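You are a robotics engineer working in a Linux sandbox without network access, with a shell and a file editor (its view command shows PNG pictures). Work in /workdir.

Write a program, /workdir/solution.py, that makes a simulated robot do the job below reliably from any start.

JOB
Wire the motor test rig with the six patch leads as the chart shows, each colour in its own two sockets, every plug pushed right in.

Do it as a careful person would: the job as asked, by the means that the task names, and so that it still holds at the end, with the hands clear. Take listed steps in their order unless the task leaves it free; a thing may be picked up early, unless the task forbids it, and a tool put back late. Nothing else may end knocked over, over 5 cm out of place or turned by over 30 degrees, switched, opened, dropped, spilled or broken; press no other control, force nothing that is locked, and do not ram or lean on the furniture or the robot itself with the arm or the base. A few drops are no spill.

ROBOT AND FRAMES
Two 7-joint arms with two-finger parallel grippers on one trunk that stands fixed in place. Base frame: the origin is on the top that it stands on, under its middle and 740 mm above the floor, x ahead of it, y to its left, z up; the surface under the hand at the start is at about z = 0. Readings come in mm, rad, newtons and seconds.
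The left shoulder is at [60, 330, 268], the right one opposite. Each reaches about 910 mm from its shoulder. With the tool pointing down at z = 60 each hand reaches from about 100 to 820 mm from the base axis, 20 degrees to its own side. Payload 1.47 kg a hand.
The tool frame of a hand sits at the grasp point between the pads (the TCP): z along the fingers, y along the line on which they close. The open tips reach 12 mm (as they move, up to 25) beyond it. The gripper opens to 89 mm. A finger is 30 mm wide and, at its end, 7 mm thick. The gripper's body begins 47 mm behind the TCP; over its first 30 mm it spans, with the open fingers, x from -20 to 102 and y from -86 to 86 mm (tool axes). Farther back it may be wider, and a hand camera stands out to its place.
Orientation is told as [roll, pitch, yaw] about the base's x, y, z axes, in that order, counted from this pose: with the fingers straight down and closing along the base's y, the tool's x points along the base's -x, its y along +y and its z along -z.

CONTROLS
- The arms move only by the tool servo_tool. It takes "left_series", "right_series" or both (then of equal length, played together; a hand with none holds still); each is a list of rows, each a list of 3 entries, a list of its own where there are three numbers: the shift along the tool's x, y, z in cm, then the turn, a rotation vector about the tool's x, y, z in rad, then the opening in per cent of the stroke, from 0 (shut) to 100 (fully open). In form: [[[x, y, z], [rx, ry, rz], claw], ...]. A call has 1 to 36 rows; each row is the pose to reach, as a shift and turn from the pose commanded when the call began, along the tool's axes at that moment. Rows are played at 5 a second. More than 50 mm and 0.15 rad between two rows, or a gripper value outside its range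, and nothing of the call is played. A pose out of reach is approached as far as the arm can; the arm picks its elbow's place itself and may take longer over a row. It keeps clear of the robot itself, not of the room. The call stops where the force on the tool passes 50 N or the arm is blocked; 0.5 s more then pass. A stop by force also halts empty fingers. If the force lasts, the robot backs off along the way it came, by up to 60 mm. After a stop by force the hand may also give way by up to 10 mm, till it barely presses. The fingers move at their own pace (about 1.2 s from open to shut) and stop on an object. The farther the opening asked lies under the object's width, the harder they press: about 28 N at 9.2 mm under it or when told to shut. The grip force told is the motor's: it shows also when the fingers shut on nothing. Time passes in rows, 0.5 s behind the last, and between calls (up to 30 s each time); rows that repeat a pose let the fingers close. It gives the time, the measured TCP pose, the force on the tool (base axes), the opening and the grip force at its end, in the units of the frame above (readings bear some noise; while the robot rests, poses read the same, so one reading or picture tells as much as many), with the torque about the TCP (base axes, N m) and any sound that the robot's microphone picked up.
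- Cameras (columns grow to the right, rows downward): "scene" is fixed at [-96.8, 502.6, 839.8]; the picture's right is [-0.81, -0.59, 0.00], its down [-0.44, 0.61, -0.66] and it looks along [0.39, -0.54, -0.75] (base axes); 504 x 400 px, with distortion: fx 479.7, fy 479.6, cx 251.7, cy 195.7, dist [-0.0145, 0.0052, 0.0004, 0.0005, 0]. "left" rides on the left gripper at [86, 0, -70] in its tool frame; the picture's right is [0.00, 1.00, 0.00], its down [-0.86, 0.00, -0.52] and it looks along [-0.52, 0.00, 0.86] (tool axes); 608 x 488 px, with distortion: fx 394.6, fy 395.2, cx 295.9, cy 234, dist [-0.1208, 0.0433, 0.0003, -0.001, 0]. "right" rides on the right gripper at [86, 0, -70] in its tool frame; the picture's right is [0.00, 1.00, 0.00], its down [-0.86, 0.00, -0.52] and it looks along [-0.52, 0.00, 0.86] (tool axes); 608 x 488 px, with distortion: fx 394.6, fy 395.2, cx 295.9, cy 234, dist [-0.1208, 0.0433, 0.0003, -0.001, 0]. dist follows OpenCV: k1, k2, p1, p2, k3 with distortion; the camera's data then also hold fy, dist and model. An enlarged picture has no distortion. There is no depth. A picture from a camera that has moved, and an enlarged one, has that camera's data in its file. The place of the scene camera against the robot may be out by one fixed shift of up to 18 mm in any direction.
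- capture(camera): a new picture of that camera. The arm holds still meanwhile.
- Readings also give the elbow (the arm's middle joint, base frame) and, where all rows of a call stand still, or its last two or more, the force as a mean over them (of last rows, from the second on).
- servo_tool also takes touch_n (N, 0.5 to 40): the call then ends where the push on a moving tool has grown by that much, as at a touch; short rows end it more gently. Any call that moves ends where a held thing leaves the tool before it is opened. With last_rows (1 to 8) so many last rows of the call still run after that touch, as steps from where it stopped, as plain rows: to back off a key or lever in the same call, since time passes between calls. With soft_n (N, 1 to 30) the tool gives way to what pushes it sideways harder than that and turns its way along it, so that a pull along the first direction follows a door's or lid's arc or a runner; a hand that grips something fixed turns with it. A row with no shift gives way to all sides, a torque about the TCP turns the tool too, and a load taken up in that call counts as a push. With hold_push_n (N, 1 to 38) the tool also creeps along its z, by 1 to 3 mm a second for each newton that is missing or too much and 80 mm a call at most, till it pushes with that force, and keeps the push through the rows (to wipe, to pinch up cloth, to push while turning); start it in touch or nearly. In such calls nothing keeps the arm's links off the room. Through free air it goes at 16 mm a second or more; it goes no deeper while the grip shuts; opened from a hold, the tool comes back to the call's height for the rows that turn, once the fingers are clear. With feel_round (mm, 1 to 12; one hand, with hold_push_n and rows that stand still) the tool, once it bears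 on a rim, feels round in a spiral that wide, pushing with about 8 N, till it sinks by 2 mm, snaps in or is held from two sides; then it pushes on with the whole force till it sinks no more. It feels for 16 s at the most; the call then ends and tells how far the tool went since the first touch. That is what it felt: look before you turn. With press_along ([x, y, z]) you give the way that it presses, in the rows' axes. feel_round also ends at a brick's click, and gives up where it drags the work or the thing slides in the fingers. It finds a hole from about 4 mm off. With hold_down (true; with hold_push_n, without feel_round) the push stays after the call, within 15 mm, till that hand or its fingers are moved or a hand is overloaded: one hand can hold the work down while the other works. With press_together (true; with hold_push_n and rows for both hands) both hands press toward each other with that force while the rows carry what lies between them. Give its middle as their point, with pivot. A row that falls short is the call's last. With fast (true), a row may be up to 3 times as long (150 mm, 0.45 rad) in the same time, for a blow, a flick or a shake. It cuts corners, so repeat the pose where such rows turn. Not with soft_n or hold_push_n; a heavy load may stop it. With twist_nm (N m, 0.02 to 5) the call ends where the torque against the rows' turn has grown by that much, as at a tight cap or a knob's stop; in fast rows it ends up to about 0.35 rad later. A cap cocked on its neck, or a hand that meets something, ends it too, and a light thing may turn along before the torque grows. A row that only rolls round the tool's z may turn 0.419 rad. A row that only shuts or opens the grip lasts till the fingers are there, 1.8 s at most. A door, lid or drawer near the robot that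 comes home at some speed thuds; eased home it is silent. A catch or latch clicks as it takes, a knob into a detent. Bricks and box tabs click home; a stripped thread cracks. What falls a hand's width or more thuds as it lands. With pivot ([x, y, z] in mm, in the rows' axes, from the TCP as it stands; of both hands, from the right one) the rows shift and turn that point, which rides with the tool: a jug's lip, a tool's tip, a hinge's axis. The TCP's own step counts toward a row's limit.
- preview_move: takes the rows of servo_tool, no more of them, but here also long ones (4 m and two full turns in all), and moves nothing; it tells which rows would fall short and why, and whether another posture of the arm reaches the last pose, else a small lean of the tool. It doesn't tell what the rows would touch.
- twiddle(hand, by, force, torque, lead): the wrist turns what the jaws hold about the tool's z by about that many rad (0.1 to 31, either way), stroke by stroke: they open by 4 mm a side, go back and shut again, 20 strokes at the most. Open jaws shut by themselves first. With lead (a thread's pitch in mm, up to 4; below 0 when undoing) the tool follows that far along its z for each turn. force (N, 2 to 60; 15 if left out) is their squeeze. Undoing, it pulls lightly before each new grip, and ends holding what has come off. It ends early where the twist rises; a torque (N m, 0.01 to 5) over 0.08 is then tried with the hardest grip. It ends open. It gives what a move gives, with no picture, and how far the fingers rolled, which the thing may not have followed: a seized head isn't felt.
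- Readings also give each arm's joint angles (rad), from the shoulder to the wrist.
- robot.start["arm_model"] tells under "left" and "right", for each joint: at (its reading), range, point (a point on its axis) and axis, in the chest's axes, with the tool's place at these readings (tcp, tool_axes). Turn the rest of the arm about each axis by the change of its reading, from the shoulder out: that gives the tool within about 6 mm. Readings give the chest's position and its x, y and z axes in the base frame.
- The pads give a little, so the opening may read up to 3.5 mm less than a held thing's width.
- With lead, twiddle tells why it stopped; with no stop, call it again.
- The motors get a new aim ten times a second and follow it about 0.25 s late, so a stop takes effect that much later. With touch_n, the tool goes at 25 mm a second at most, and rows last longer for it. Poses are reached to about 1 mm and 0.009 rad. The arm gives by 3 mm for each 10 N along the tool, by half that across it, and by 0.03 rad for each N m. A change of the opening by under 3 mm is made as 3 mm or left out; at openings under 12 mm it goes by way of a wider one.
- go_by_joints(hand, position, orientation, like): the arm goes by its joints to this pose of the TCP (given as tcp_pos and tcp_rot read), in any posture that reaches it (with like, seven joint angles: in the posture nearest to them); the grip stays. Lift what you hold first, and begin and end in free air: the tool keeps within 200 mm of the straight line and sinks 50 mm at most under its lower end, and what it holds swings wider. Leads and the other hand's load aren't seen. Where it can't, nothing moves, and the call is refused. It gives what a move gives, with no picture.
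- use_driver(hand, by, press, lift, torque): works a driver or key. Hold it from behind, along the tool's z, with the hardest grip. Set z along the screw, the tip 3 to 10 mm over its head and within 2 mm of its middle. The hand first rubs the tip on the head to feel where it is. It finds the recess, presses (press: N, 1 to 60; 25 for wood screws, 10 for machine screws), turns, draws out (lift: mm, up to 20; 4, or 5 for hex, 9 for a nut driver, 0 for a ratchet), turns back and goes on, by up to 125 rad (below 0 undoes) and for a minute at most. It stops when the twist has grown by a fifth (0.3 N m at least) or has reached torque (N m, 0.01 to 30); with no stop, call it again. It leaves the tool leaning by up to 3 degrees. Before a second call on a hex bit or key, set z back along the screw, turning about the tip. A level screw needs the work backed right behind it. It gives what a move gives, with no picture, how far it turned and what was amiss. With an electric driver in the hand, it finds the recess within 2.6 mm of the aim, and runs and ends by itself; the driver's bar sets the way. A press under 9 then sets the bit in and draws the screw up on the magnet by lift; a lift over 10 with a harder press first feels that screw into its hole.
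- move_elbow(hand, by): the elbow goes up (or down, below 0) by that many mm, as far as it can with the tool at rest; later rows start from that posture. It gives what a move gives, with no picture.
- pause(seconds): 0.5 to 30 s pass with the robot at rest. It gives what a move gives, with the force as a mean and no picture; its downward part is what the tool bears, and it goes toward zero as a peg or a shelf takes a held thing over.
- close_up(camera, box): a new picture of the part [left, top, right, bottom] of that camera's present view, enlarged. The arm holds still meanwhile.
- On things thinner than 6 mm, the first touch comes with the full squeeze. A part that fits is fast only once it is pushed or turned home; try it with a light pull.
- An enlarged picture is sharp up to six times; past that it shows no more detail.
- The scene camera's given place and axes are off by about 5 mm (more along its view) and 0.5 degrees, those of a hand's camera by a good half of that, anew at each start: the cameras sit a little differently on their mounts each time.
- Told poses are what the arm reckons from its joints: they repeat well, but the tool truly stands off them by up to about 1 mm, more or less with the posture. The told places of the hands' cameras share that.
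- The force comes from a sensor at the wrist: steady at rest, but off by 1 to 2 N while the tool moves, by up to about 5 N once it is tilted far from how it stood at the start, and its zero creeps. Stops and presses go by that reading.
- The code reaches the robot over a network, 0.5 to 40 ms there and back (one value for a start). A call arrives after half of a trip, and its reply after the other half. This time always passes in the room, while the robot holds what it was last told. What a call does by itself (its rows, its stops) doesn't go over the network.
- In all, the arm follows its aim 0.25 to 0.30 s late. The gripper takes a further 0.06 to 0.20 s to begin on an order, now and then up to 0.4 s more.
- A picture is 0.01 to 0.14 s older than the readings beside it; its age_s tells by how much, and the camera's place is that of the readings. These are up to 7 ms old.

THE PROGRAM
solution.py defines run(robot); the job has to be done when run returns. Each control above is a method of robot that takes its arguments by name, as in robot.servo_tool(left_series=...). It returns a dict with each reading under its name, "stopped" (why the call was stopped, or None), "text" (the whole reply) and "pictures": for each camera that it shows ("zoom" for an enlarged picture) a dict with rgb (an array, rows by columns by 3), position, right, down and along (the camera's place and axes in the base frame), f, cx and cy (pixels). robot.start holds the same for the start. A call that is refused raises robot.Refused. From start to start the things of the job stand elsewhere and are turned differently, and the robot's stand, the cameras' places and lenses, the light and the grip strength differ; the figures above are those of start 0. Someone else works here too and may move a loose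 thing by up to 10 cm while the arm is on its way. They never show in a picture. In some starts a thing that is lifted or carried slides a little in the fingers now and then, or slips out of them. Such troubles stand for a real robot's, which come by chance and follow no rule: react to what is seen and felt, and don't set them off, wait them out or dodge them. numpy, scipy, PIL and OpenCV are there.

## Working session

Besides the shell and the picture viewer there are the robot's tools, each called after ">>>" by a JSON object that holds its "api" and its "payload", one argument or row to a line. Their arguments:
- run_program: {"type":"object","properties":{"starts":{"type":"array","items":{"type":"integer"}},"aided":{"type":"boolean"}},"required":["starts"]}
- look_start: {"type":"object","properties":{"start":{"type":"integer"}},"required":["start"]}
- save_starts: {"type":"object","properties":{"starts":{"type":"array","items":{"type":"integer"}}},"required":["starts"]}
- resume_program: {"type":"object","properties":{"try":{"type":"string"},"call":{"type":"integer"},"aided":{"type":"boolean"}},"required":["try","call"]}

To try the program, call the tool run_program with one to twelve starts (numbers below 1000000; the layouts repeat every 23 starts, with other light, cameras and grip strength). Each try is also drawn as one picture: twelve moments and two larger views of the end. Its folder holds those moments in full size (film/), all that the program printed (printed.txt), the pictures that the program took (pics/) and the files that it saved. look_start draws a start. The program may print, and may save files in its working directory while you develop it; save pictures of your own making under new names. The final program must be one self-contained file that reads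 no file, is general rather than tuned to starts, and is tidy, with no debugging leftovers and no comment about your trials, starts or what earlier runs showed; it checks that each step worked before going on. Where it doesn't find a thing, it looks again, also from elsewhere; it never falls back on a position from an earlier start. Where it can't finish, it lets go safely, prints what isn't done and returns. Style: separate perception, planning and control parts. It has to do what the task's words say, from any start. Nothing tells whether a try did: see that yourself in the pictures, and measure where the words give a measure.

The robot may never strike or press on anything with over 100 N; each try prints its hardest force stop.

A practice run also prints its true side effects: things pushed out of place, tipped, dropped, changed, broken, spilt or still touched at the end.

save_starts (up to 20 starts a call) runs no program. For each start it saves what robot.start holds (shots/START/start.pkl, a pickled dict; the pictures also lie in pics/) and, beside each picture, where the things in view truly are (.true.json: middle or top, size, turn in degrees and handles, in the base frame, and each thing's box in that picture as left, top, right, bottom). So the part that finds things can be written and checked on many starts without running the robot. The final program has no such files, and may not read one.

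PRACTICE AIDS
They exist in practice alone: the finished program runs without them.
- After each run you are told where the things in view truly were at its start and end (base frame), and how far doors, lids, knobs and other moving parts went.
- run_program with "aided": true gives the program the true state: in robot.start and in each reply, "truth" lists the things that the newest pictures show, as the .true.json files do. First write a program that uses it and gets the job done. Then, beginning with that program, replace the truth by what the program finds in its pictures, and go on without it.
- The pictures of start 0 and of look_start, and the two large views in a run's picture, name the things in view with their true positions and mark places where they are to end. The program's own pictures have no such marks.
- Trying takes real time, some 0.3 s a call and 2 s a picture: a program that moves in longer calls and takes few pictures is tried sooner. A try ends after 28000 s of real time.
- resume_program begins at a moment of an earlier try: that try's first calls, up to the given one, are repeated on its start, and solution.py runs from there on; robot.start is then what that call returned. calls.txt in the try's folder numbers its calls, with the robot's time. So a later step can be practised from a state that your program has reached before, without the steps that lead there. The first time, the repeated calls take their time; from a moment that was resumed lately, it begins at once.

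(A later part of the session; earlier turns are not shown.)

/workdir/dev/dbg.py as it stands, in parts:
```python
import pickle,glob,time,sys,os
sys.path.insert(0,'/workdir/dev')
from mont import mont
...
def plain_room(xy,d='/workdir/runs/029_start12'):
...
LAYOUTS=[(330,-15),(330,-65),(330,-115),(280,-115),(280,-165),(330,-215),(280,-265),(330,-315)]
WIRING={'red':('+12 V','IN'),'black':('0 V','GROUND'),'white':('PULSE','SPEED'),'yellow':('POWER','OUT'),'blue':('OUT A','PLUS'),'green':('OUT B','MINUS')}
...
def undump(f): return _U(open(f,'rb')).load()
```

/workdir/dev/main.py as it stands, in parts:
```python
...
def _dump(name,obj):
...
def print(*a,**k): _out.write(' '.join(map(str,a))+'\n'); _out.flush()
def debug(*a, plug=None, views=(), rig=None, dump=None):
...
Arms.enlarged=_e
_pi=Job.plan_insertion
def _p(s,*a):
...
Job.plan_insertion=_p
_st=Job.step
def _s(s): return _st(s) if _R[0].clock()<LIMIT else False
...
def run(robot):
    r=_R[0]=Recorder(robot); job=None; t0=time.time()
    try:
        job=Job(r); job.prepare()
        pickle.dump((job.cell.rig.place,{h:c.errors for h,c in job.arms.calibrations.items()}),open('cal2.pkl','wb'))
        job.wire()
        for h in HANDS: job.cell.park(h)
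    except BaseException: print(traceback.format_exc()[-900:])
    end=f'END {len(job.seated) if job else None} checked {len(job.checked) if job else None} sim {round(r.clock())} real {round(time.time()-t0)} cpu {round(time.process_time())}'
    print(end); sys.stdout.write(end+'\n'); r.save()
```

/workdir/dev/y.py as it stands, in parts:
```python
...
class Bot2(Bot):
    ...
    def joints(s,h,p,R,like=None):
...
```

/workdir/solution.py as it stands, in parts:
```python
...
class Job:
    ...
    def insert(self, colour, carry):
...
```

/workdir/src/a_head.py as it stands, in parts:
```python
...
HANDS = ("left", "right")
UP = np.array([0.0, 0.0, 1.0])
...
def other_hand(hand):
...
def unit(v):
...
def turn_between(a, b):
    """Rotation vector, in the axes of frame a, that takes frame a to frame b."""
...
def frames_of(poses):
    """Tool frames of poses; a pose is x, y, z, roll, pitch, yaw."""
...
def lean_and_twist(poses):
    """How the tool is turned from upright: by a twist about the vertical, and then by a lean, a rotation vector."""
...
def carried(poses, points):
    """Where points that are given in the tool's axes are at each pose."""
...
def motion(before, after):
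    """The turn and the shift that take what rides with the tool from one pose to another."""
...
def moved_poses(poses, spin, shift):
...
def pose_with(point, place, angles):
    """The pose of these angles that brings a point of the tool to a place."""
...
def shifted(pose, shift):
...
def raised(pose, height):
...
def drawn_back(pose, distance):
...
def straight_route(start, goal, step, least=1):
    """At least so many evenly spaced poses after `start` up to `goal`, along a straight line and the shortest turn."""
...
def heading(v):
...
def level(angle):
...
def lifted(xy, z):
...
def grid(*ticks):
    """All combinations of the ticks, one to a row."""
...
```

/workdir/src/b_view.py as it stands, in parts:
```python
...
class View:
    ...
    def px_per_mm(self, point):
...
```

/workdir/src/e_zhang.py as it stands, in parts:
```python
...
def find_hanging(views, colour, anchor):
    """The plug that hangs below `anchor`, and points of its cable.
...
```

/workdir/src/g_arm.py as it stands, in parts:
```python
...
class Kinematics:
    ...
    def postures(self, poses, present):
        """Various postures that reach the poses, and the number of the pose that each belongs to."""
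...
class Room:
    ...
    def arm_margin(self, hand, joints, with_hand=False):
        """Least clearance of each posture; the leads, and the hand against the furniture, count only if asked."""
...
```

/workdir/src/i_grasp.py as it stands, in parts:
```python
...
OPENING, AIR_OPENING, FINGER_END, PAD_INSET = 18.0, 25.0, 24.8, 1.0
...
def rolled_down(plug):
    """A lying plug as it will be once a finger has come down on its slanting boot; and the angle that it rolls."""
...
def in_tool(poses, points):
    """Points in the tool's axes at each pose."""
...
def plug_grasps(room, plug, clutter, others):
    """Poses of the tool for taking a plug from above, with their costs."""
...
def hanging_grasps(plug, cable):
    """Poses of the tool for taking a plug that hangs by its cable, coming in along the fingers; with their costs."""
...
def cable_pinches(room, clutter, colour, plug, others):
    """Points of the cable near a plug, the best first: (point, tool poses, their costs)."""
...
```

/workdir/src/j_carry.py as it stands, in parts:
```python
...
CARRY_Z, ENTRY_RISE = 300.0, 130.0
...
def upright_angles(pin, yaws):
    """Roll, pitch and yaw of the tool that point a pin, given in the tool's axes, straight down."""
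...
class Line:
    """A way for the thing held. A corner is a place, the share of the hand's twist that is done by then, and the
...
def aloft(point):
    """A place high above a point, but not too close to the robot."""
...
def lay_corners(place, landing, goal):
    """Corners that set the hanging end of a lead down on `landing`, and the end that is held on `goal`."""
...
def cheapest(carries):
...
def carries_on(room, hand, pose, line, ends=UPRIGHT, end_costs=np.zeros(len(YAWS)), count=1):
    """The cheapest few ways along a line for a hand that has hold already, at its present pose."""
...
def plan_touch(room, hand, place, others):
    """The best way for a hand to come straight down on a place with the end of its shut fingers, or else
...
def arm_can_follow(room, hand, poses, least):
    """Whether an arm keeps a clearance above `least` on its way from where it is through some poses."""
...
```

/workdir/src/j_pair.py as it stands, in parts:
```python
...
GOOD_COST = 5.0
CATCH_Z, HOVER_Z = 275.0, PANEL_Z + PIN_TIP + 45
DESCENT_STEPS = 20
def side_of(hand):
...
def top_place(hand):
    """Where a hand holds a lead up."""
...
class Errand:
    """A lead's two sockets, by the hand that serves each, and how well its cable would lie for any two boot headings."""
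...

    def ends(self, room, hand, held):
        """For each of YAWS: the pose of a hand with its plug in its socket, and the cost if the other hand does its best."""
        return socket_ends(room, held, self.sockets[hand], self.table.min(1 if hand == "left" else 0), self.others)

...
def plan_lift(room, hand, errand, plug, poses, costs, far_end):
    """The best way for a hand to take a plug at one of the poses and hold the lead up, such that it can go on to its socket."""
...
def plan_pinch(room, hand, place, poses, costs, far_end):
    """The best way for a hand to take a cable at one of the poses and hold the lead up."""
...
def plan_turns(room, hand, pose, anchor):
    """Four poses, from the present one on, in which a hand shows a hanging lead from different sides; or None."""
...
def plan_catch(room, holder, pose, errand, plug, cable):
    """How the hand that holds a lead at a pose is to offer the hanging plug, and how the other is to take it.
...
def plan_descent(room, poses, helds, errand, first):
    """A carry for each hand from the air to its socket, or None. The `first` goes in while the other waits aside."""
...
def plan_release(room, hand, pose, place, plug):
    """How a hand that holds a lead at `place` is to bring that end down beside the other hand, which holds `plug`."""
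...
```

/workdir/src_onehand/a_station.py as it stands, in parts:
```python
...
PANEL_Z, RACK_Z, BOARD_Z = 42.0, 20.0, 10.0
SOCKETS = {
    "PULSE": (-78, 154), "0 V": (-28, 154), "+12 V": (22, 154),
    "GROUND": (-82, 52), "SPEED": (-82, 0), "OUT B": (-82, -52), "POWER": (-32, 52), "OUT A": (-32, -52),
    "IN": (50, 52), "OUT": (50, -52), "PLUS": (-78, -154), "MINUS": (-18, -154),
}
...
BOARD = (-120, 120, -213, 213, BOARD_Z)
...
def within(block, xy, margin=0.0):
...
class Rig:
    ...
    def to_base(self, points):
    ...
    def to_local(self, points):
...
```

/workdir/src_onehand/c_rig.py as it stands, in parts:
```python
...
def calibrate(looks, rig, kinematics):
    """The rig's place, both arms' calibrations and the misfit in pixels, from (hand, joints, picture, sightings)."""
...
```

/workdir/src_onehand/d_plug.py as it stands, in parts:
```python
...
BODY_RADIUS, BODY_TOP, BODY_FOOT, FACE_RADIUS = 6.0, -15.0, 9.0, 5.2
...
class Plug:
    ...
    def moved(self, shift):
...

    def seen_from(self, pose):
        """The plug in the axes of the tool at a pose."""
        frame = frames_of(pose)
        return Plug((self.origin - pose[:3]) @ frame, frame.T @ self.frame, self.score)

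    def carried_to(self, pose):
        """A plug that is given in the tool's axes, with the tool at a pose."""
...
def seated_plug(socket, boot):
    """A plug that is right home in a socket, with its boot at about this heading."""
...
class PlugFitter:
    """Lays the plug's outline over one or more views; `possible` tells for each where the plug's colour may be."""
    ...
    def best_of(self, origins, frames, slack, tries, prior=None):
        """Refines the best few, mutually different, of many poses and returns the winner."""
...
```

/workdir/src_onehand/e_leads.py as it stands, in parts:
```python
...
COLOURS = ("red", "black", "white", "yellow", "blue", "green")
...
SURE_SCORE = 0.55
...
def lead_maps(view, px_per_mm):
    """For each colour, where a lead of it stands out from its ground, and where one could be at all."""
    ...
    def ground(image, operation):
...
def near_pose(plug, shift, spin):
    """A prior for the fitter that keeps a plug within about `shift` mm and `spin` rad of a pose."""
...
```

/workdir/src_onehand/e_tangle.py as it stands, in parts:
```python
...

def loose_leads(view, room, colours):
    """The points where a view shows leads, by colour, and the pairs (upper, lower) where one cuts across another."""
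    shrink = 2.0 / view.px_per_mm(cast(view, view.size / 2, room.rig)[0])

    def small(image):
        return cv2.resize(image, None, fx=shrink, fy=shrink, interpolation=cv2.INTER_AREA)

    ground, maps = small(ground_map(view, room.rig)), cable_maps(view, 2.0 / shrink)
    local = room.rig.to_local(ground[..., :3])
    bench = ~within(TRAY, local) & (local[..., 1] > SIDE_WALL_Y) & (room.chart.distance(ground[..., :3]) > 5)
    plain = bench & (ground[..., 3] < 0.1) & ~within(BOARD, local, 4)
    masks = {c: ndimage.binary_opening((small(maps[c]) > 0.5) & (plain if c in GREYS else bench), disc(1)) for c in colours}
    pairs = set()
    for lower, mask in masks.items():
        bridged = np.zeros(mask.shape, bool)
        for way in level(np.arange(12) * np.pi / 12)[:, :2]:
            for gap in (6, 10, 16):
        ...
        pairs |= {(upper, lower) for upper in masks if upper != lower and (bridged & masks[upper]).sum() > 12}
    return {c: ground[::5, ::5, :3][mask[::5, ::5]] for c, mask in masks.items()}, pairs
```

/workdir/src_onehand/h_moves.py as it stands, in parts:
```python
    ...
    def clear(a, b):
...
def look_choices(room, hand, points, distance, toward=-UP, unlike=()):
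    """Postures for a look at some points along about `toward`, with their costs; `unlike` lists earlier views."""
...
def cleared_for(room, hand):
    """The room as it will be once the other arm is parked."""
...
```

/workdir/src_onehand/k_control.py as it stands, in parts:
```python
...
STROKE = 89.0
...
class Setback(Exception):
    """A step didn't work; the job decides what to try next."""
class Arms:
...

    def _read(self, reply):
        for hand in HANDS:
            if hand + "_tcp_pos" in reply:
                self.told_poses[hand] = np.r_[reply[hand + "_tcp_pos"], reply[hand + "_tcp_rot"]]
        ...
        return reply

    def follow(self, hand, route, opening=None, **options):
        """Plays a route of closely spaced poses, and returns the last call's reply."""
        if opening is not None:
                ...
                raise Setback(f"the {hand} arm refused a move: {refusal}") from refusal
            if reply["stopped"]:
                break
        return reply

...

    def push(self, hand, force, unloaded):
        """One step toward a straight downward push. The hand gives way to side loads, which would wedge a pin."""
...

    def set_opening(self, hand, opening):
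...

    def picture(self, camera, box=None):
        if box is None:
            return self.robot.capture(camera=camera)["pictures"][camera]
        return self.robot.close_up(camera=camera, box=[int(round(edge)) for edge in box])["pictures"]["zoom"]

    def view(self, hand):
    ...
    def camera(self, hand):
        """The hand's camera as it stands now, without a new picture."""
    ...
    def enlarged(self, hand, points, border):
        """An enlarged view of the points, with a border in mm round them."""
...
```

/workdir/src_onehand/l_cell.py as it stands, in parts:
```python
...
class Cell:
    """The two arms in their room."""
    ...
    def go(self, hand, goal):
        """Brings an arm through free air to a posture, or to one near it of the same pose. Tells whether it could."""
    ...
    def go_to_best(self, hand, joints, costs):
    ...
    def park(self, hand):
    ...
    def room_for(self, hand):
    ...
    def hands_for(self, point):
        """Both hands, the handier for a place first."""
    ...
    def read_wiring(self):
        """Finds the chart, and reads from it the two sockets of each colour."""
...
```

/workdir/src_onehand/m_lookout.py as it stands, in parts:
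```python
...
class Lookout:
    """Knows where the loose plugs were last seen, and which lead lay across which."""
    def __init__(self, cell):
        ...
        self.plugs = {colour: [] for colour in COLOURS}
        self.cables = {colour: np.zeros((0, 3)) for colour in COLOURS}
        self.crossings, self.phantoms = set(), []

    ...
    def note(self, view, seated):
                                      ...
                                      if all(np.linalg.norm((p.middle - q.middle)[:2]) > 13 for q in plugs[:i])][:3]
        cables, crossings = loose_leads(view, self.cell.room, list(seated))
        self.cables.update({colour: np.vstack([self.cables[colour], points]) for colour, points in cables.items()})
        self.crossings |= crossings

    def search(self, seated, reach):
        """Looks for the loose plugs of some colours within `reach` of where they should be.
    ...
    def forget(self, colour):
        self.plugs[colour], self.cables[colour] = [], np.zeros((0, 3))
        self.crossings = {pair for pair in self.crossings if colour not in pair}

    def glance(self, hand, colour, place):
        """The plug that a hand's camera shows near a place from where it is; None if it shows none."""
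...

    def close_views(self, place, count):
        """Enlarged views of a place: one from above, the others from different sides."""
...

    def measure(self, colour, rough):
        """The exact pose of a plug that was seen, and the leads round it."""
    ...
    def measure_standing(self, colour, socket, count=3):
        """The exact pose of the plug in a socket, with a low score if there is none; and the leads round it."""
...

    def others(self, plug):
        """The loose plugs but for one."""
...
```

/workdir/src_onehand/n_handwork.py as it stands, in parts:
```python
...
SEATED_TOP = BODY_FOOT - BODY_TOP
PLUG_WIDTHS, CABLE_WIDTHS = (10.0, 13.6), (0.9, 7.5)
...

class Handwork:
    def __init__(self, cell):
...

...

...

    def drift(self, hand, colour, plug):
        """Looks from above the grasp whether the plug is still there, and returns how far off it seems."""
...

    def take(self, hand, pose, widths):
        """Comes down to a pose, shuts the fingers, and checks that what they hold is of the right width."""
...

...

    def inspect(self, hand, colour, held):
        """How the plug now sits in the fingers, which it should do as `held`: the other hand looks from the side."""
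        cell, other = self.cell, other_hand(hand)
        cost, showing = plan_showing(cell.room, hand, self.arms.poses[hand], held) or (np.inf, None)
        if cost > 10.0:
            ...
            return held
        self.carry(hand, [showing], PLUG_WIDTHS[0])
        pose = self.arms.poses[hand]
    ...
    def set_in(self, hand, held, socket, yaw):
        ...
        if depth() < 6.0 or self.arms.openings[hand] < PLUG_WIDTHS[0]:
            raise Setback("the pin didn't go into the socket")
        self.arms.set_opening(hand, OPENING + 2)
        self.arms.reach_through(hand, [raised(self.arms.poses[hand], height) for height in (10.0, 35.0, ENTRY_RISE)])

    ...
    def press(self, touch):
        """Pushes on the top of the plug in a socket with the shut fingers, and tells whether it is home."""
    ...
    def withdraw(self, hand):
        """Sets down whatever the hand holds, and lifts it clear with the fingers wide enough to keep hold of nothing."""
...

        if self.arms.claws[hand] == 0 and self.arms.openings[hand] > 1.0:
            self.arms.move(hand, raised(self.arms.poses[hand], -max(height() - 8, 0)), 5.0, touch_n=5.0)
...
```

```bash
cd /workdir; cat > dev/ed.py <<'E'
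def sub(f,a,b,n=1):
    f='/workdir/src/'+f; s=open(f).read(); assert s.count(a)>=1,(f,a); open(f,'w').write(s.replace(a,b) if n==0 else s.replace(a,b,n))
def cut(f,a,b,new=''):
    f='/workdir/src/'+f; s=open(f).read(); i=s.index(a); j=s.index(b,i) if b else len(s); open(f,'w').write(s[:i]+new+s[j:])
E
python3 - <<'E'
import sys; sys.path.insert(0,'dev')
from ed import *
f='k_control.py'
cut(f,'    def follow(','    def push(','''    def play(self, routes, **options):
        """Plays equally long routes of closely spaced poses, one for each hand that moves; returns the last reply."""
        for first in range(0, max(map(len, routes.values())), 22):
            series = {}
            for hand, route in routes.items():
                now, part = self.poses[hand], np.asarray(route[first:first + 22])
                frame = frames_of(now)
                shifts, turns = (part[:, :3] - now[:3]) @ frame / 10, turn_between(frame, frames_of(part))
                series[hand + "_series"] = [[shift.tolist(), spin.tolist(), self.claws[hand]] for shift, spin in zip(shifts, turns)]
            try:
                reply = self._read(self.robot.servo_tool(**series, **options))
            except self.robot.Refused as refusal:
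                raise Setback(f"a move was refused: {refusal}") from refusal
            if reply["stopped"]:
                break
        return reply

    def follow(self, hand, route, opening=None, **options):
        if opening is not None:
            self.claws[hand] = float(np.clip(100 * opening / STROKE, 0, 100))
        return self.play({hand: route}, **options)

    def move(self, hand, goal, step=35.0, **options):
        """A straight move, in rows of `step` mm at most."""
        return self.follow(hand, straight_route(self.poses[hand], goal, step), **options)

    def reach_together(self, ways, step=30.0):
        """Takes one hand or both through free air by way of some poses, and checks that they got there."""
        routes = {hand: [self.poses[hand]] for hand in ways}
        for goals in zip(*ways.values()):
            count = max(len(straight_route(route[-1], goal, step)) for route, goal in zip(routes.values(), goals))
            for route, goal in zip(routes.values(), goals):
                route += list(straight_route(route[-1], goal, step, count))
        reply = self.play({hand: route[1:] for hand, route in routes.items()})
        for hand, route in routes.items():
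            miss = np.linalg.norm(self.poses[hand][:3] - route[-1][:3])
            slant = np.linalg.norm(turn_between(frames_of(self.poses[hand]), frames_of(route[-1])))
            if miss > 4.0 or slant > 0.05:
                raise Setback(f"the {hand} hand fell {miss:.0f} mm and {slant:.2f} rad short: {reply['stopped']}")

    def reach_through(self, hand, poses, step=30.0):
        self.reach_together({hand: poses}, step)

    def wait(self, seconds):
        self._read(self.robot.pause(seconds=seconds))

''')
sub(f,'''    def picture(self, camera, box=None):
''','''    def picture(self, camera, box=None):
        if self.swaying:
            self.wait(0.5)
''')
sub(f,'''    def _read(self, reply):
''','''    def _read(self, reply):
        self.swaying = False
''')
sub(f,'''            if reply["stopped"]:
                raise Setback(f"the {hand} arm was stopped''','''            self.swaying = True
            if reply["stopped"]:
                raise Setback(f"the {hand} arm was stopped''')
f='m_lookout.py'
cut(f,'    def glance(','    def close_views(')
sub(f,'''    def others(self, plug):''','''    def measure_hanging(self, colour, holder, anchor, aside):
        """The plug and the cable that hang from a point of a tool, as they are once that has turned them before the
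        other hand's camera. That looks from its own side, or `aside` rad from there."""
        cell, arms, hand = self.cell, self.cell.arms, other_hand(holder)
        top = carried(arms.poses[holder], anchor[None])[0]
        near = top - (HANG - 25) * UP
        toward = unit(level(heading(near - arms.kinematics[hand].shoulder) + aside) - 0.6 * UP)
        cell.go_to_best(hand, *look_choices(cell.room, hand, near + grid([-40, 40], [-40, 40], [-45, 45]), 310.0, toward))
        turns = plan_turns(cell.room, holder, arms.poses[holder], top)
        if turns is None:
            raise Setback(f"the {holder} hand can't turn the lead")
        shots = []
        for pose in turns:
            arms.reach_through(holder, [pose])
            arms.wait(1.0)
            shots.append((arms.enlarged(hand, near, 105.0), arms.poses[holder]))
        views = [view.moved(*motion(pose, arms.poses[holder])) for view, pose in shots]
        plug, cable = find_hanging(views, colour, carried(arms.poses[holder], anchor[None])[0])
        debug("hanging", colour, (plug.middle - top).round(), plug=plug, views=views, rig=cell.rig, dump=(colour, [(v.position, v.axes) for v in views], carried(arms.poses[holder], anchor[None])[0]))
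        if plug.score < 0.42:
            raise Setback(f"no plug is to be seen on the hanging {colour} lead")
        return plug, cable

    def others(self, plug):''')
sub(f,'''        self.cables = {colour: np.zeros((0, 3)) for colour in COLOURS}
''','')
sub(f,'''        cables, crossings = loose_leads(view, self.cell.room, list(seated))
        self.cables.update({colour: np.vstack([self.cables[colour], points]) for colour, points in cables.items()})
        self.crossings |= crossings
''','''        self.crossings |= crossing_leads(view, self.cell.room, list(seated))
''')
sub(f,'self.plugs[colour], self.cables[colour] = [], np.zeros((0, 3))','self.plugs[colour] = []')
f='e_tangle.py'
sub(f,'''def loose_leads(view, room, colours):
    """The points where a view shows leads, by colour, and the pairs (upper, lower) where one cuts across another."""''','''def crossing_leads(view, room, colours):
    """The pairs of colours (upper, lower) where a view shows one lead cutting across another."""''')
sub(f,'''    return {c: ground[::5, ::5, :3][mask[::5, ::5]] for c, mask in masks.items()}, pairs''','    return pairs')
sub('d_plug.py','''    def seen_from(self, pose):''','''    def turned(self, spin, shift):
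        return Plug(spin @ self.origin + shift, spin @ self.frame, self.score)

    def seen_from(self, pose):''')
f='n_handwork.py'
cut(f,'class Handwork:','    def drift(','''class Hold:
    """What a hand has of a lead, in the tool's axes: the point held, about where the cable falls from, and the plug."""

    def __init__(self, point, anchor, plug=None):
        self.point, self.anchor, self.plug = point, anchor, plug
        self.widths = PLUG_WIDTHS if plug else CABLE_WIDTHS
        self.misses, self.yaw = 0, None

    @classmethod
    def of_plug(cls, plug):
        return cls(plug.origin, plug.boot_end + 15 * plug.boot, plug)


class Handwork:
    def __init__(self, cell):
        self.cell, self.arms = cell, cell.arms
        self.holds = {}

    def place(self, hand):
        """Where the point is that a hand holds."""
        return carried(self.arms.poses[hand], self.holds[hand].point[None])[0]

    def slipped(self):
        """The hands that have lost what they held."""
        return [hand for hand, hold in self.holds.items() if self.arms.openings[hand] < hold.widths[0]]

    def mind_lead(self, top, radius):
        """Keeps the other arm clear of a lead that hangs from a point."""
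        self.cell.room.lead = (top, top - (HANG + 15) * UP, radius)

    def lower(self, hand, goal, touch, step=1.5):
        """Goes slowly toward a pose until it is there or touches; returns how far above it the hand stopped."""
        self.arms.move(hand, goal, step, touch_n=touch)
        return self.arms.poses[hand][2] - goal[2]

    def come_to_entry(self, carry, opening):
        if not self.cell.go(carry.hand, carry.entry):
            raise Setback(f"the {carry.hand} arm has no way to the plug")
        if abs(self.arms.claws[carry.hand] * STROKE / 100 - opening) > 0.5:
            self.arms.set_opening(carry.hand, opening)

    def come_above(self, carry, opening, height):
        self.cell.park(other_hand(carry.hand))
        self.come_to_entry(carry, opening)
        self.arms.reach_through(carry.hand, [raised(carry.route[0], height)], 20.0)

''')
cut(f,'    def take(','    def inspect(','''    def shut(self, hand, hold):
        """Shuts the fingers, and checks that what they hold is of the right width."""
        self.arms.set_opening(hand, 0.0)
        debug("shut", self.arms.openings[hand])
        if not hold.widths[0] < self.arms.openings[hand] < hold.widths[1]:
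            raise Setback(f"the fingers shut to {self.arms.openings[hand]:.1f} mm")
        self.holds[hand] = hold

    def take(self, hand, pose, hold):
        if self.lower(hand, raised(pose, 5.0), 8.0, 5.0) > 3 or self.lower(hand, raised(pose, -0.6), 3.5, 1.0) > 4.0:
            raise Setback(f"something stops the fingers {self.arms.poses[hand][2] - pose[2]:.0f} mm too high")
        self.shut(hand, hold)

    def catch(self, catch, colour):
        """Takes a plug that hangs in the air, after a closer look on the way in."""
        hand, grasp, views = catch.hand, catch.route[0], []
        plug = catch.held.carried_to(grasp)
        self.come_to_entry(catch, AIR_OPENING)
        try:
            for distance in (ENTRY_RISE, 50.0):
                self.arms.reach_through(hand, [drawn_back(grasp, distance)], 20.0)
                views.append(self.arms.enlarged(hand, plug.middle, 40.0))
            fitter = PlugFitter(views, [lead_maps(view, view.px_per_mm(plug.middle))[1][colour] for view in views], plug.middle)
            origins = plug.origin + grid(*[np.arange(-8, 9, 2)] * 2) @ views[-1].axes[:, :2].T
            seen = fitter.best_of(origins, np.tile(plug.frame, (len(origins), 1, 1)), 1.5, 3, near_pose(plug, 2.0, 0.04))
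            debug("nearer", (seen.middle - plug.middle) @ frames_of(grasp), round(np.degrees(np.linalg.norm(turn_between(plug.frame, seen.frame)))), plug=seen, views=views, rig=self.cell.rig)
            if seen.score < 0.35:
                raise Setback(f"the {colour} plug doesn't hang where it should")
            spin = seen.frame @ plug.frame.T
            grasp = moved_poses(grasp, spin, seen.origin - spin @ plug.origin)
            self.arms.reach_through(hand, [drawn_back(grasp, 40.0), grasp, grasp], 10.0)
            self.shut(hand, Hold.of_plug(seen.seen_from(self.arms.poses[hand])))
        except Setback:
            self.arms.set_opening(hand, AIR_OPENING)
            self.arms.move(hand, drawn_back(grasp, ENTRY_RISE), 20.0)
            raise

    def carry(self, ways):
        """Takes one hand or both through some poses, as long as they keep hold."""
        for first in range(0, max(map(len, ways.values())), 7):
            for hand, poses in ways.items():
                if not arm_can_follow(cleared_for(self.cell.room, hand), hand, poses[first:first + 7], -15.0):
                    raise Setback(f"the {hand} arm has no room to go on")
            self.arms.reach_together({hand: poses[first:first + 7] for hand, poses in ways.items()}, 25.0)
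            if self.slipped():
                raise Setback("the lead slipped out of the fingers")

    def let_go(self, hand):
        """Drops one end of a lead that the other hand holds too, and draws back."""
        del self.holds[hand]
        self.arms.set_opening(hand, 50.0)
        self.arms.wait(1.0)
        self.arms.move(hand, drawn_back(self.arms.poses[hand], 70.0), 20.0)

''')
sub(f,'''    def inspect(self, hand, colour, held):
        """How the plug now sits in the fingers, which it should do as `held`: the other hand looks from the side."""
        cell, other = self.cell, other_hand(hand)
''','''    def inspect(self, hand, colour):
        """How the plug now sits in the fingers: the other hand looks from the side."""
        cell, other, held = self.cell, other_hand(hand), self.holds[hand].plug
''')
sub(f,'self.carry(hand, [showing], PLUG_WIDTHS[0])','self.carry({hand: showing[None]})')
sub(f,'''        self.arms.set_opening(hand, OPENING + 2)
        self.arms.reach_through(hand, [raised(self.arms.poses[hand], height)''','''        del self.holds[hand]
        self.arms.set_opening(hand, OPENING + 2)
        self.arms.reach_through(hand, [raised(self.arms.poses[hand], height)''')
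sub(f,'''            raise Setback("the pin didn't go into the socket")''','''            self.arms.move(hand, raised(mouth, 28.0), 10.0)
            raise Setback("the pin didn't go into the socket")''')
sub(f,'''        if self.arms.claws[hand] == 0 and self.arms.openings[hand] > 1.0:''','''        self.holds.pop(hand, None)
        if self.arms.claws[hand] == 0 and self.arms.openings[hand] > 1.0:''')
E
cat > src/o_job.py <<'E'

# ======================================================================
# The job
# ======================================================================

PINCH_COST = 4.0
STANDING_SCORE = 0.45
MOST_TRIES = 14
PREFERRED_ORDER = ("red", "blue", "green", "yellow", "white", "black")


class Job:
    """Knows what is in the sockets and in the hands, and chooses each next step by that."""

    def __init__(self, robot):
        self.cell = Cell(robot)
        self.arms, self.work = self.cell.arms, Handwork(self.cell)
        self.wiring, self.lookout, self.errand = {}, None, None
        self.plugs = {}  # the plugs in the sockets, home or not
        self.home, self.doubtful, self.checked = set(), set(), set()
        self.tries, self.presses = dict.fromkeys(COLOURS, 0), dict.fromkeys(SOCKETS, 0)
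        self.airs, self.failed_grasps = 0, []

    def prepare(self):
        self.cell.calibrate()
        self.wiring = self.cell.read_wiring()
        self.lookout = Lookout(self.cell)

    def colour_of(self, name):
        return next(colour for colour, names in self.wiring.items() if name in names)

    def partner_of(self, name):
        return next(other for other in self.wiring[self.colour_of(name)] if other != name)

    # ---- picking a lead up

    def next_colour(self, fresh):
        """Of the leads that are still loose: one that lies on the rig, else one that lies uppermost."""
        lookout = self.lookout

        def rank(colour):
            return (4 * sum(lower == colour and upper in fresh for upper, lower in lookout.crossings)
                    + 3 * (2 - sum(plug.score > SURE_SCORE for plug in lookout.plugs[colour]))
                    - 12 * within(BOARD, self.cell.rig.to_local(lookout.hints[colour])).any()
                    + 1.5 * self.tries[colour] + 0.5 * PREFERRED_ORDER.index(colour))

        likeliest = lookout.hints[min(fresh, key=rank)]
        group = [c for c in fresh if cKDTree(likeliest).query(lookout.hints[c])[0].min() < 230]
        lookout.search({c: [] for c in group}, 125.0)
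        if not any(plug.score > SURE_SCORE for c in group for plug in lookout.plugs[c]):
            lookout.search({c: [] for c in group}, np.inf)
        return min(group, key=rank)

    def best_hand(self, place, plan):
        """The cheaper of the carries that `plan` makes for each hand; the second hand is asked only if need be."""
        best = None
        for penalty, hand in zip((0.0, 0.5), self.cell.hands_for(place)):
            if best is None or best.cost > GOOD_COST - 1:
                if carry := plan(self.cell.room_for(hand), hand):
                    carry.cost += penalty
                    best = cheapest([best, carry])
        return best

    def with_failures(self, poses, costs):
        """The costs of grasps, raised for those like one that has failed."""
        for failed in self.failed_grasps:
            costs = costs + 3.0 * ((np.linalg.norm(poses[:, :3] - failed[:3], axis=1) < 8)
                                   & (np.linalg.norm(frames_of(poses) - frames_of(failed), axis=(1, 2)) < 0.4))
        return costs

    def lift_by_plug(self, plug, clutter, far_end):
        rolled, roll = rolled_down(plug)
        poses, costs = plug_grasps(self.cell.room, rolled, clutter, self.errand.others + self.lookout.others(plug))
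        debug("grasps", costs[:3], round(np.degrees(roll)))
        if len(poses) == 0:
            return None
        costs = self.with_failures(poses, costs) + 4.0 * roll ** 2
        lift = self.best_hand(plug.origin, lambda room, hand: plan_lift(room, hand, self.errand, rolled, poses, costs, far_end))
        if lift:
            lift.plug, lift.hold, lift.top = plug, Hold.of_plug(rolled.seen_from(lift.route[0])), -4
        return lift

    def lift_by_cable(self, plug, clutter, far_end):
        pinches = cable_pinches(self.cell.room, clutter, self.errand.colour, plug, self.errand.others + self.lookout.others(plug))
        pinches = [(place, poses, self.with_failures(poses, costs) + PINCH_COST) for place, poses, costs in pinches]
        for place, poses, costs in sorted(pinches, key=lambda pinch: pinch[2].min())[:4]:
            if lift := self.best_hand(place, lambda room, hand: plan_pinch(room, hand, place, poses, costs, far_end)):
                points = np.array([place, place + 20 * unit(place - plug.origin)])
                lift.plug, lift.hold, lift.top = None, Hold(*in_tool(lift.route[:1], points)[0]), -1
                return lift
        return None

    def begin(self, colour):
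        self.tries[colour] += 1
        self.airs = 0
        self.checked.clear()
        self.errand = Errand(self.cell.rig, colour, self.wiring[colour], self.plugs)

    def grasp(self, lift):
        colour, hand = self.errand.colour, lift.hand
        debug("lift", colour, hand, "plug" if lift.plug else "cable", round(lift.cost, 1), lift.route[0])
        self.failed_grasps.append(lift.route[0])
        self.work.come_above(lift, OPENING, 40.0)
        drift = self.work.drift(hand, colour, lift.plug) if lift.plug else np.zeros(3)
        self.work.take(hand, shifted(lift.route[0], drift), lift.hold)
        self.lookout.forget(colour)

    def pick_up(self, colour):
        """Takes a loose lead by a plug, or else by its cable, and holds it up."""
        self.begin(colour)
        seen, measured, best = self.lookout.plugs[colour], [], None
        for rough in sorted(seen, key=lambda p: plug_grasps(self.cell.room, rolled_down(p)[0], None, [])[1].min(initial=5.0)):
            plug, clutter = self.lookout.measure(colour, rough)
            if plug.score > 0.3:
                measured.append((plug, clutter, next((p for p in seen if p is not rough), None)))
            if plug.score > SURE_SCORE - 0.05:
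                best = cheapest([best, self.lift_by_plug(*measured[-1])])
            if best and best.cost < GOOD_COST - 1:
                break
        if best is None or best.cost > GOOD_COST + 1:
            best = cheapest([best] + [self.lift_by_cable(*sight) for sight in measured])
        if best is None:
            raise Setback(f"no way to take the {colour} lead")
        self.grasp(best)
        self.work.carry({best.hand: best.part(0, best.top)})

    def pull_out(self, name):
        """Takes a plug out of its socket again; if its partner is in none, the whole lead is held up by it."""
        colour, partner = self.colour_of(name), self.plugs.get(self.partner_of(name))
        self.begin(colour)
        if partner is None:
            self.lookout.hints[colour] = self.plugs[name].origin[None]
            self.lookout.search({colour: [self.plugs[name]]}, 150.0)
        plug, clutter = self.lookout.measure_standing(colour, self.cell.rig.sockets[name])
        self.doubtful.add(name)
        if plug.score < STANDING_SCORE:
            raise Setback(f"there is no {colour} plug to be seen in {name}")
        if partner:
            self.errand.serve_both(name)
        lift = self.lift_by_plug(plug, clutter, None if partner else next(iter(self.lookout.plugs[colour]), None))
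        if lift is None:
            raise Setback(f"no way to take the {colour} plug out again")
        self.grasp(lift)
        self.forget_plug(name)
        lift.hold.yaw = lift.route[-1][5]
        self.work.carry({lift.hand: lift.part(0, 1 if partner else lift.top)})

    # ---- with a lead in the hands

    def carry_on(self, hand, corners):
        """Takes a hand with its lead along some corners, with the other arm out of the way."""
        self.cell.park(other_hand(hand))
        carry = cheapest(carries_on(self.cell.room, hand, self.arms.poses[hand], Line(corners)))
        if carry:
            self.work.carry({hand: carry.route[1:]})
        return carry is not None

    def catch_far_end(self, holder):
        """Holds the lead up with one hand, and takes the plug that hangs below with the other."""
        work, colour, hold, top = self.work, self.errand.colour, self.work.holds[holder], top_place(holder)
        place = work.place(holder)
        if np.linalg.norm(place - top) > 20 or np.linalg.norm(lean_and_twist(self.arms.poses[holder])[0]) > 0.05:
            work.mind_lead(place, 60.0)
            if not self.carry_on(holder, [(place, 0, 1, 0), (aloft(place), 0.3, 0.5, 0), (top, 1, 0, 0)]):
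                raise Setback(f"the {holder} hand can't hold the lead up")
        work.mind_lead(carried(self.arms.poses[holder], hold.anchor[None])[0], 75.0)
        plug, cable = self.lookout.measure_hanging(colour, holder, hold.anchor, (0.0, 0.7, -0.5)[(self.airs - 1) % 3])
        plan = plan_catch(self.cell.room, holder, self.arms.poses[holder], self.errand, plug, cable)
        if plan is None:
            raise Setback(f"no way to take the hanging {colour} plug")
        offer, catch = plan
        debug("catch", round(catch.cost, 1), catch.route[0], "slant", round(np.degrees(np.arccos(catch.held.pin[2]))), catch.held.boot)
        work.carry({holder: offer.route[1:]})
        work.mind_lead(offer.line.points[-1] + HANG * UP, 30.0)
        work.catch(catch, colour)

    def bring_in(self):
        """With both hands on a lead: brings it to the rig and sets one plug in, or else leaves it to one hand."""
        work, holds = self.work, self.work.holds
        weaker, surer = sorted(holds, key=lambda hand: -holds[hand].misses if holds[hand].plug else -np.inf)
        helds = {hand: hold.plug for hand, hold in holds.items()}
        fit = holds[weaker].plug and not holds[surer].misses
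        descent = fit and plan_descent(self.cell.room, self.arms.poses, helds, self.errand, surer)
        if descent:
            for hand, carry in descent.items():
                holds[hand].yaw = carry.route[-1][5]
            work.carry({hand: carry.part(0, DESCENT_STEPS) for hand, carry in descent.items()})
            self.set_in(surer, helds[surer])
            return
        plug = helds[surer].carried_to(self.arms.poses[surer])
        if release := plan_release(self.cell.room, weaker, self.arms.poses[weaker], work.place(weaker), plug):
            work.carry({weaker: release.route[1:]})
        work.let_go(weaker)

    def set_in(self, hand, held):
        hold, name = self.work.holds[hand], self.errand.names[hand]
        hold.misses += 1
        self.work.set_in(hand, held, self.errand.sockets[hand], hold.yaw)
        boot = frames_of(np.r_[0, 0, 0, upright_angles(held.pin, hold.yaw)]) @ held.boot
        self.plugs[name], self.presses[name] = seated_plug(self.errand.sockets[hand], heading(boot)), 0
        debug("IN", self.errand.colour, name)

    def set_second_in(self, hand):
        """Shows the plug to the other hand, whose plug is in its socket, and sets it in."""
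        hold, socket = self.work.holds[hand], self.errand.sockets[hand]
        partner = self.plugs[self.partner_of(self.errand.names[hand])]
        if hold.misses > 2:
            self.work.withdraw(hand)
            return
        place = lifted(partner.origin + 105 * unit(socket - partner.origin), HOVER_Z - 15)
        self.work.carry({hand: pose_with(hold.point, place, upright_angles(hold.plug.pin, hold.yaw))[None]})
        held = self.work.inspect(hand, self.errand.colour)
        self.work.carry({hand: pose_with(held.tip, socket + 30 * UP, upright_angles(hold.plug.pin, hold.yaw))[None]})
        self.set_in(hand, held)

    def put_down(self):
        """Gives up on the lead in the hands, and lays it on a rack if it can."""
        *others, hand = self.work.holds
        for other in others:
            self.work.let_go(other)
        rig, place = self.cell.rig, self.work.place(hand)
        racks = [rig.to_base([[x, y, RACK_Z], [-x, y, RACK_Z]]) for y in (304, -304) for x in (70, -70)]
        try:
            if not any(name in self.plugs for name in self.wiring[self.errand.colour]):
                self.work.mind_lead(place, 60.0)
                any(self.carry_on(hand, lay_corners(place, *ends)) for ends in racks[::int(side_of(hand))])
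        finally:
            self.lookout.hints[self.errand.colour] = self.work.place(hand)[None]
            self.work.withdraw(hand)

    def go_on_in_the_air(self):
        hand = next(iter(self.work.holds))
        self.airs += 1
        if self.airs > 12:
            self.put_down()
        elif len(self.work.holds) == 2:
            self.bring_in()
        elif self.partner_of(self.errand.names[hand]) in self.plugs:
            self.set_second_in(hand)
        else:
            self.catch_far_end(hand)

    # ---- with the plugs in their sockets

    def forget_plug(self, name):
        self.plugs.pop(name, None)
        self.home.discard(name)
        self.doubtful.discard(name)

    def press_home(self, name):
        self.presses[name] += 1
        self.doubtful.add(name)
        top = self.cell.rig.sockets[name] + SEATED_TOP * UP
        others = [plug for other, plug in self.plugs.items() if other != name]
        touch = self.best_hand(top, lambda room, hand: plan_touch(room, hand, top, others))
        if touch is None or not self.work.press(touch):
            raise Setback(f"the {self.colour_of(name)} plug is not home in {name}")
        self.doubtful.discard(name)
        self.home.add(name)
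        debug("SEATED", name, len(self.home))

    def look_at(self, name):
        """Looks whether there is a plug in a socket, and whether it is home."""
        colour, socket = self.colour_of(name), self.cell.rig.sockets[name]
        self.forget_plug(name)
        self.doubtful.add(name)
        plug, _ = self.lookout.measure_standing(colour, socket, 2)
        self.doubtful.discard(name)
        self.lookout.hints[colour] = socket[None]
        if plug.score > STANDING_SCORE:
            self.plugs[name] = seated_plug(socket, heading(plug.boot))
            if self.presses[name] and plug.origin[2] - PANEL_Z - BODY_FOOT < 1.3:
                self.home.add(name)
                self.checked.add(name)

    # ---- step by step

    def step(self):
        """Does the next thing; tells whether there was any left to do."""
        self.cell.room.lead = None
        hopeful = [name for name in self.plugs if self.tries[self.colour_of(name)] < MOST_TRIES]
        fresh = [c for c, names in self.wiring.items() if self.tries[c] < MOST_TRIES and not set(names) & set(self.plugs)]
        if self.work.holds:
            self.go_on_in_the_air()
        elif self.doubtful:
            self.look_at(min(self.doubtful))
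        elif lone := [name for name in hopeful if self.partner_of(name) not in self.plugs]:
            self.pull_out(lone[0])
        elif proud := [name for name in hopeful if name not in self.home]:
            name = min(proud, key=self.presses.get)
            (self.press_home if self.presses[name] < 2 else self.pull_out)(name)
        elif fresh:
            self.pick_up(self.next_colour(fresh))
        elif unchecked := [name for name in SOCKETS if name in self.home - self.checked]:
            self.look_at(unchecked[0])
        else:
            return False
        return True

    def recover(self):
        """After a setback: notes what the hands have lost, and lifts the empty ones clear."""
        for hand in self.work.slipped():
            self.lookout.hints[self.errand.colour] = self.work.place(hand)[None]
            del self.work.holds[hand]
        for hand in set(HANDS) - self.cell.parked - set(self.work.holds):
            self.work.withdraw(hand)

    def wire(self):
        for _ in range(300):
            try:
                if not self.step():
                    return
            except Setback as setback:
                print("Setback:", setback)
                self.recover()
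E
python3 - <<'E'
import sys; sys.path.insert(0,'/workdir/dev')
from ed import *
sub('j_pair.py','''    def ends(self, room, hand, held):''','''    def serve_both(self, name):
        """Lets either hand serve one of the sockets."""
        if self.names["left"] != name:
            self.table = self.table.T
        socket = next(self.sockets[hand] for hand in HANDS if self.names[hand] == name)
        self.names, self.sockets = dict.fromkeys(HANDS, name), dict.fromkeys(HANDS, socket)
        self.table = np.add.outer(*[self.table.min(1)] * 2)

    def ends(self, room, hand, held):''')
s=open('/workdir/dev/main.py').read()
i=s.index('_pi=Job.plan_insertion'); j=s.index('_st=Job.step')
s=s[:i]+'''def _timed(name):
    f=globals()[name]
    def g(*a,**k):
        _dump(name,a); t=time.process_time(); o=f(*a,**k); t=time.process_time()-t
        if t>6: debug('slow',name,round(t))
        return o
    globals()[name]=g
for _k in ('plan_catch','plan_descent','plan_lift'): _timed(_k)
'''+s[j:]
s=s.replace('len(job.seated)','len(job.home)')
open('/workdir/dev/main.py','w').write(s)
E
cat > dev/t.py <<'E'
from dbg import *
import dbg
dbg.debug=lambda *a,**k: print('   ',*a)
H=pickle.load(open('hung.pkl','rb')); names=list(WIRING)
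rng=np.random.default_rng(int(sys.argv[1])); 
for f,(o,fr,sc) in H.items():
    if sc<0.5: continue
    h=undump(f); xy=LAYOUTS[rng.integers(8)]; colour=names[rng.integers(6)]; holder='left' if colour in('red','black','white') else 'right'
    room=plain_room(xy); plug=Plug(o,fr); held=h['held']; t=time.time()
    er=Errand(room.rig,colour,WIRING[colour],{})
    pose=pose_with(held.origin,top_place(holder),[0,0,rng.uniform(-3,3)]); plug=plug.turned(*motion(h['pose'],pose))
    j,n=room.kinematics[holder].postures(pose[None],room.joints[holder]); m=room.arm_margin(holder,j)-20*np.abs(j[:,2])
    room.joints[holder]=j[m.argmax()]
    anchor=carried(pose,Hold.of_plug(held).anchor[None])[0]
    s=np.linspace(0,1,30)[:,None]; P=[plug.boot_end,plug.boot_end+30*plug.boot,plug.origin+60*UP,anchor]
    cable=(1-s)**3*P[0]+3*(1-s)**2*s*P[1]+3*(1-s)*s*s*P[2]+s**3*P[3]
    g,gc=hanging_grasps(plug,cable)
    plan=plan_catch(room,holder,pose,er,plug,cable); t1=time.time()
    print(xy,colour,'tilt %.0f'%np.degrees(plug.tilt),'grasps',gc[[0,5,-1]],'turns',plan_turns(room,holder,pose,anchor) is not None,'catch',plan and (round(plan[1].cost,1),plan[1].line.points[0],round(np.degrees(np.arccos(plan[1].held.pin[2]))),plan[1].held.boot),'%.0fs'%(t1-t))
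    if not plan: continue
    of,ca=plan; room.joints[holder]=of.postures[-1]; room.joints[ca.hand]=ca.postures[0]
    d=plan_descent(room,{holder:of.route[-1],ca.hand:ca.route[0]},{holder:held,ca.hand:ca.held},er,ca.hand)
    r=plan_release(room,holder,of.route[-1],held.carried_to(of.route[-1]).origin,ca.held.carried_to(ca.route[0]))
    print('    ',d and [round(c.cost,1) for c in d.values()],'release',r and round(r.cost,1),'%.0fs'%(time.time()-t1))
E
cd dev; python3 t.py 0
```

```text
(280, -265) yellow tilt 124 grasps [0.19 2.28 5.89] turns True catch (np.float64(1.1), array([370., -70., 275.]), 45, array([-0.71, -0.  , -0.71])) 2s
    descent inf
     None release 0.0 2s
(330, -115) red tilt 71 grasps [ 0.    0.98 15.09] turns True catch (np.float64(0.5), array([370.,  70., 275.]), 0, array([-1.,  0., -0.])) 1s
    descent 4.4
     [np.float64(0.1), np.float64(3.5)] release 0.0 1s
(330, -65) blue tilt 22 grasps [0.   0.38 7.43] turns True catch None 6s
(280, -165) yellow tilt 146 grasps [0.87 1.86 6.91] turns True catch (np.float64(2.4), array([370., -70., 275.]), 45, array([ 0.68, -0.26,  0.68])) 3s
    descent 11.7
     [np.float64(1.2), np.float64(8.7)] release 0.0 1s/workdir/dev/t.py:19: RuntimeWarning: invalid value encountered in arccos
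  print(xy,colour,'tilt %.0f'%np.degrees(plug.tilt),'grasps',gc[[0,5,-1]],'turns',plan_turns(room,holder,pose,anchor) is not None,'catch',plan and (round(plan[1].cost,1),plan[1].line.points[0],round(np.degrees(np.arccos(plan[1].held.pin[2]))),plan[1].held.boot),'%.0fs'%(t1-t))
Traceback (most recent call last):
  File "/workdir/dev/t.py", line 19, in <module>
    print(xy,colour,'tilt %.0f'%np.degrees(plug.tilt),'grasps',gc[[0,5,-1]],'turns',plan_turns(room,holder,pose,anchor) is not None,'catch',plan and (round(plan[1].cost,1),plan[1].line.points[0],round(np.degrees(np.arccos(plan[1].held.pin[2]))),plan[1].held.boot),'%.0fs'%(t1-t))
                                                                                                                                                                                                   ~~~~~^^^^^^^^^^^^^^^^^^^^^^^^^^^^^^^^^^^^^^^^^^^^
ValueError: cannot convert float NaN to integer
```

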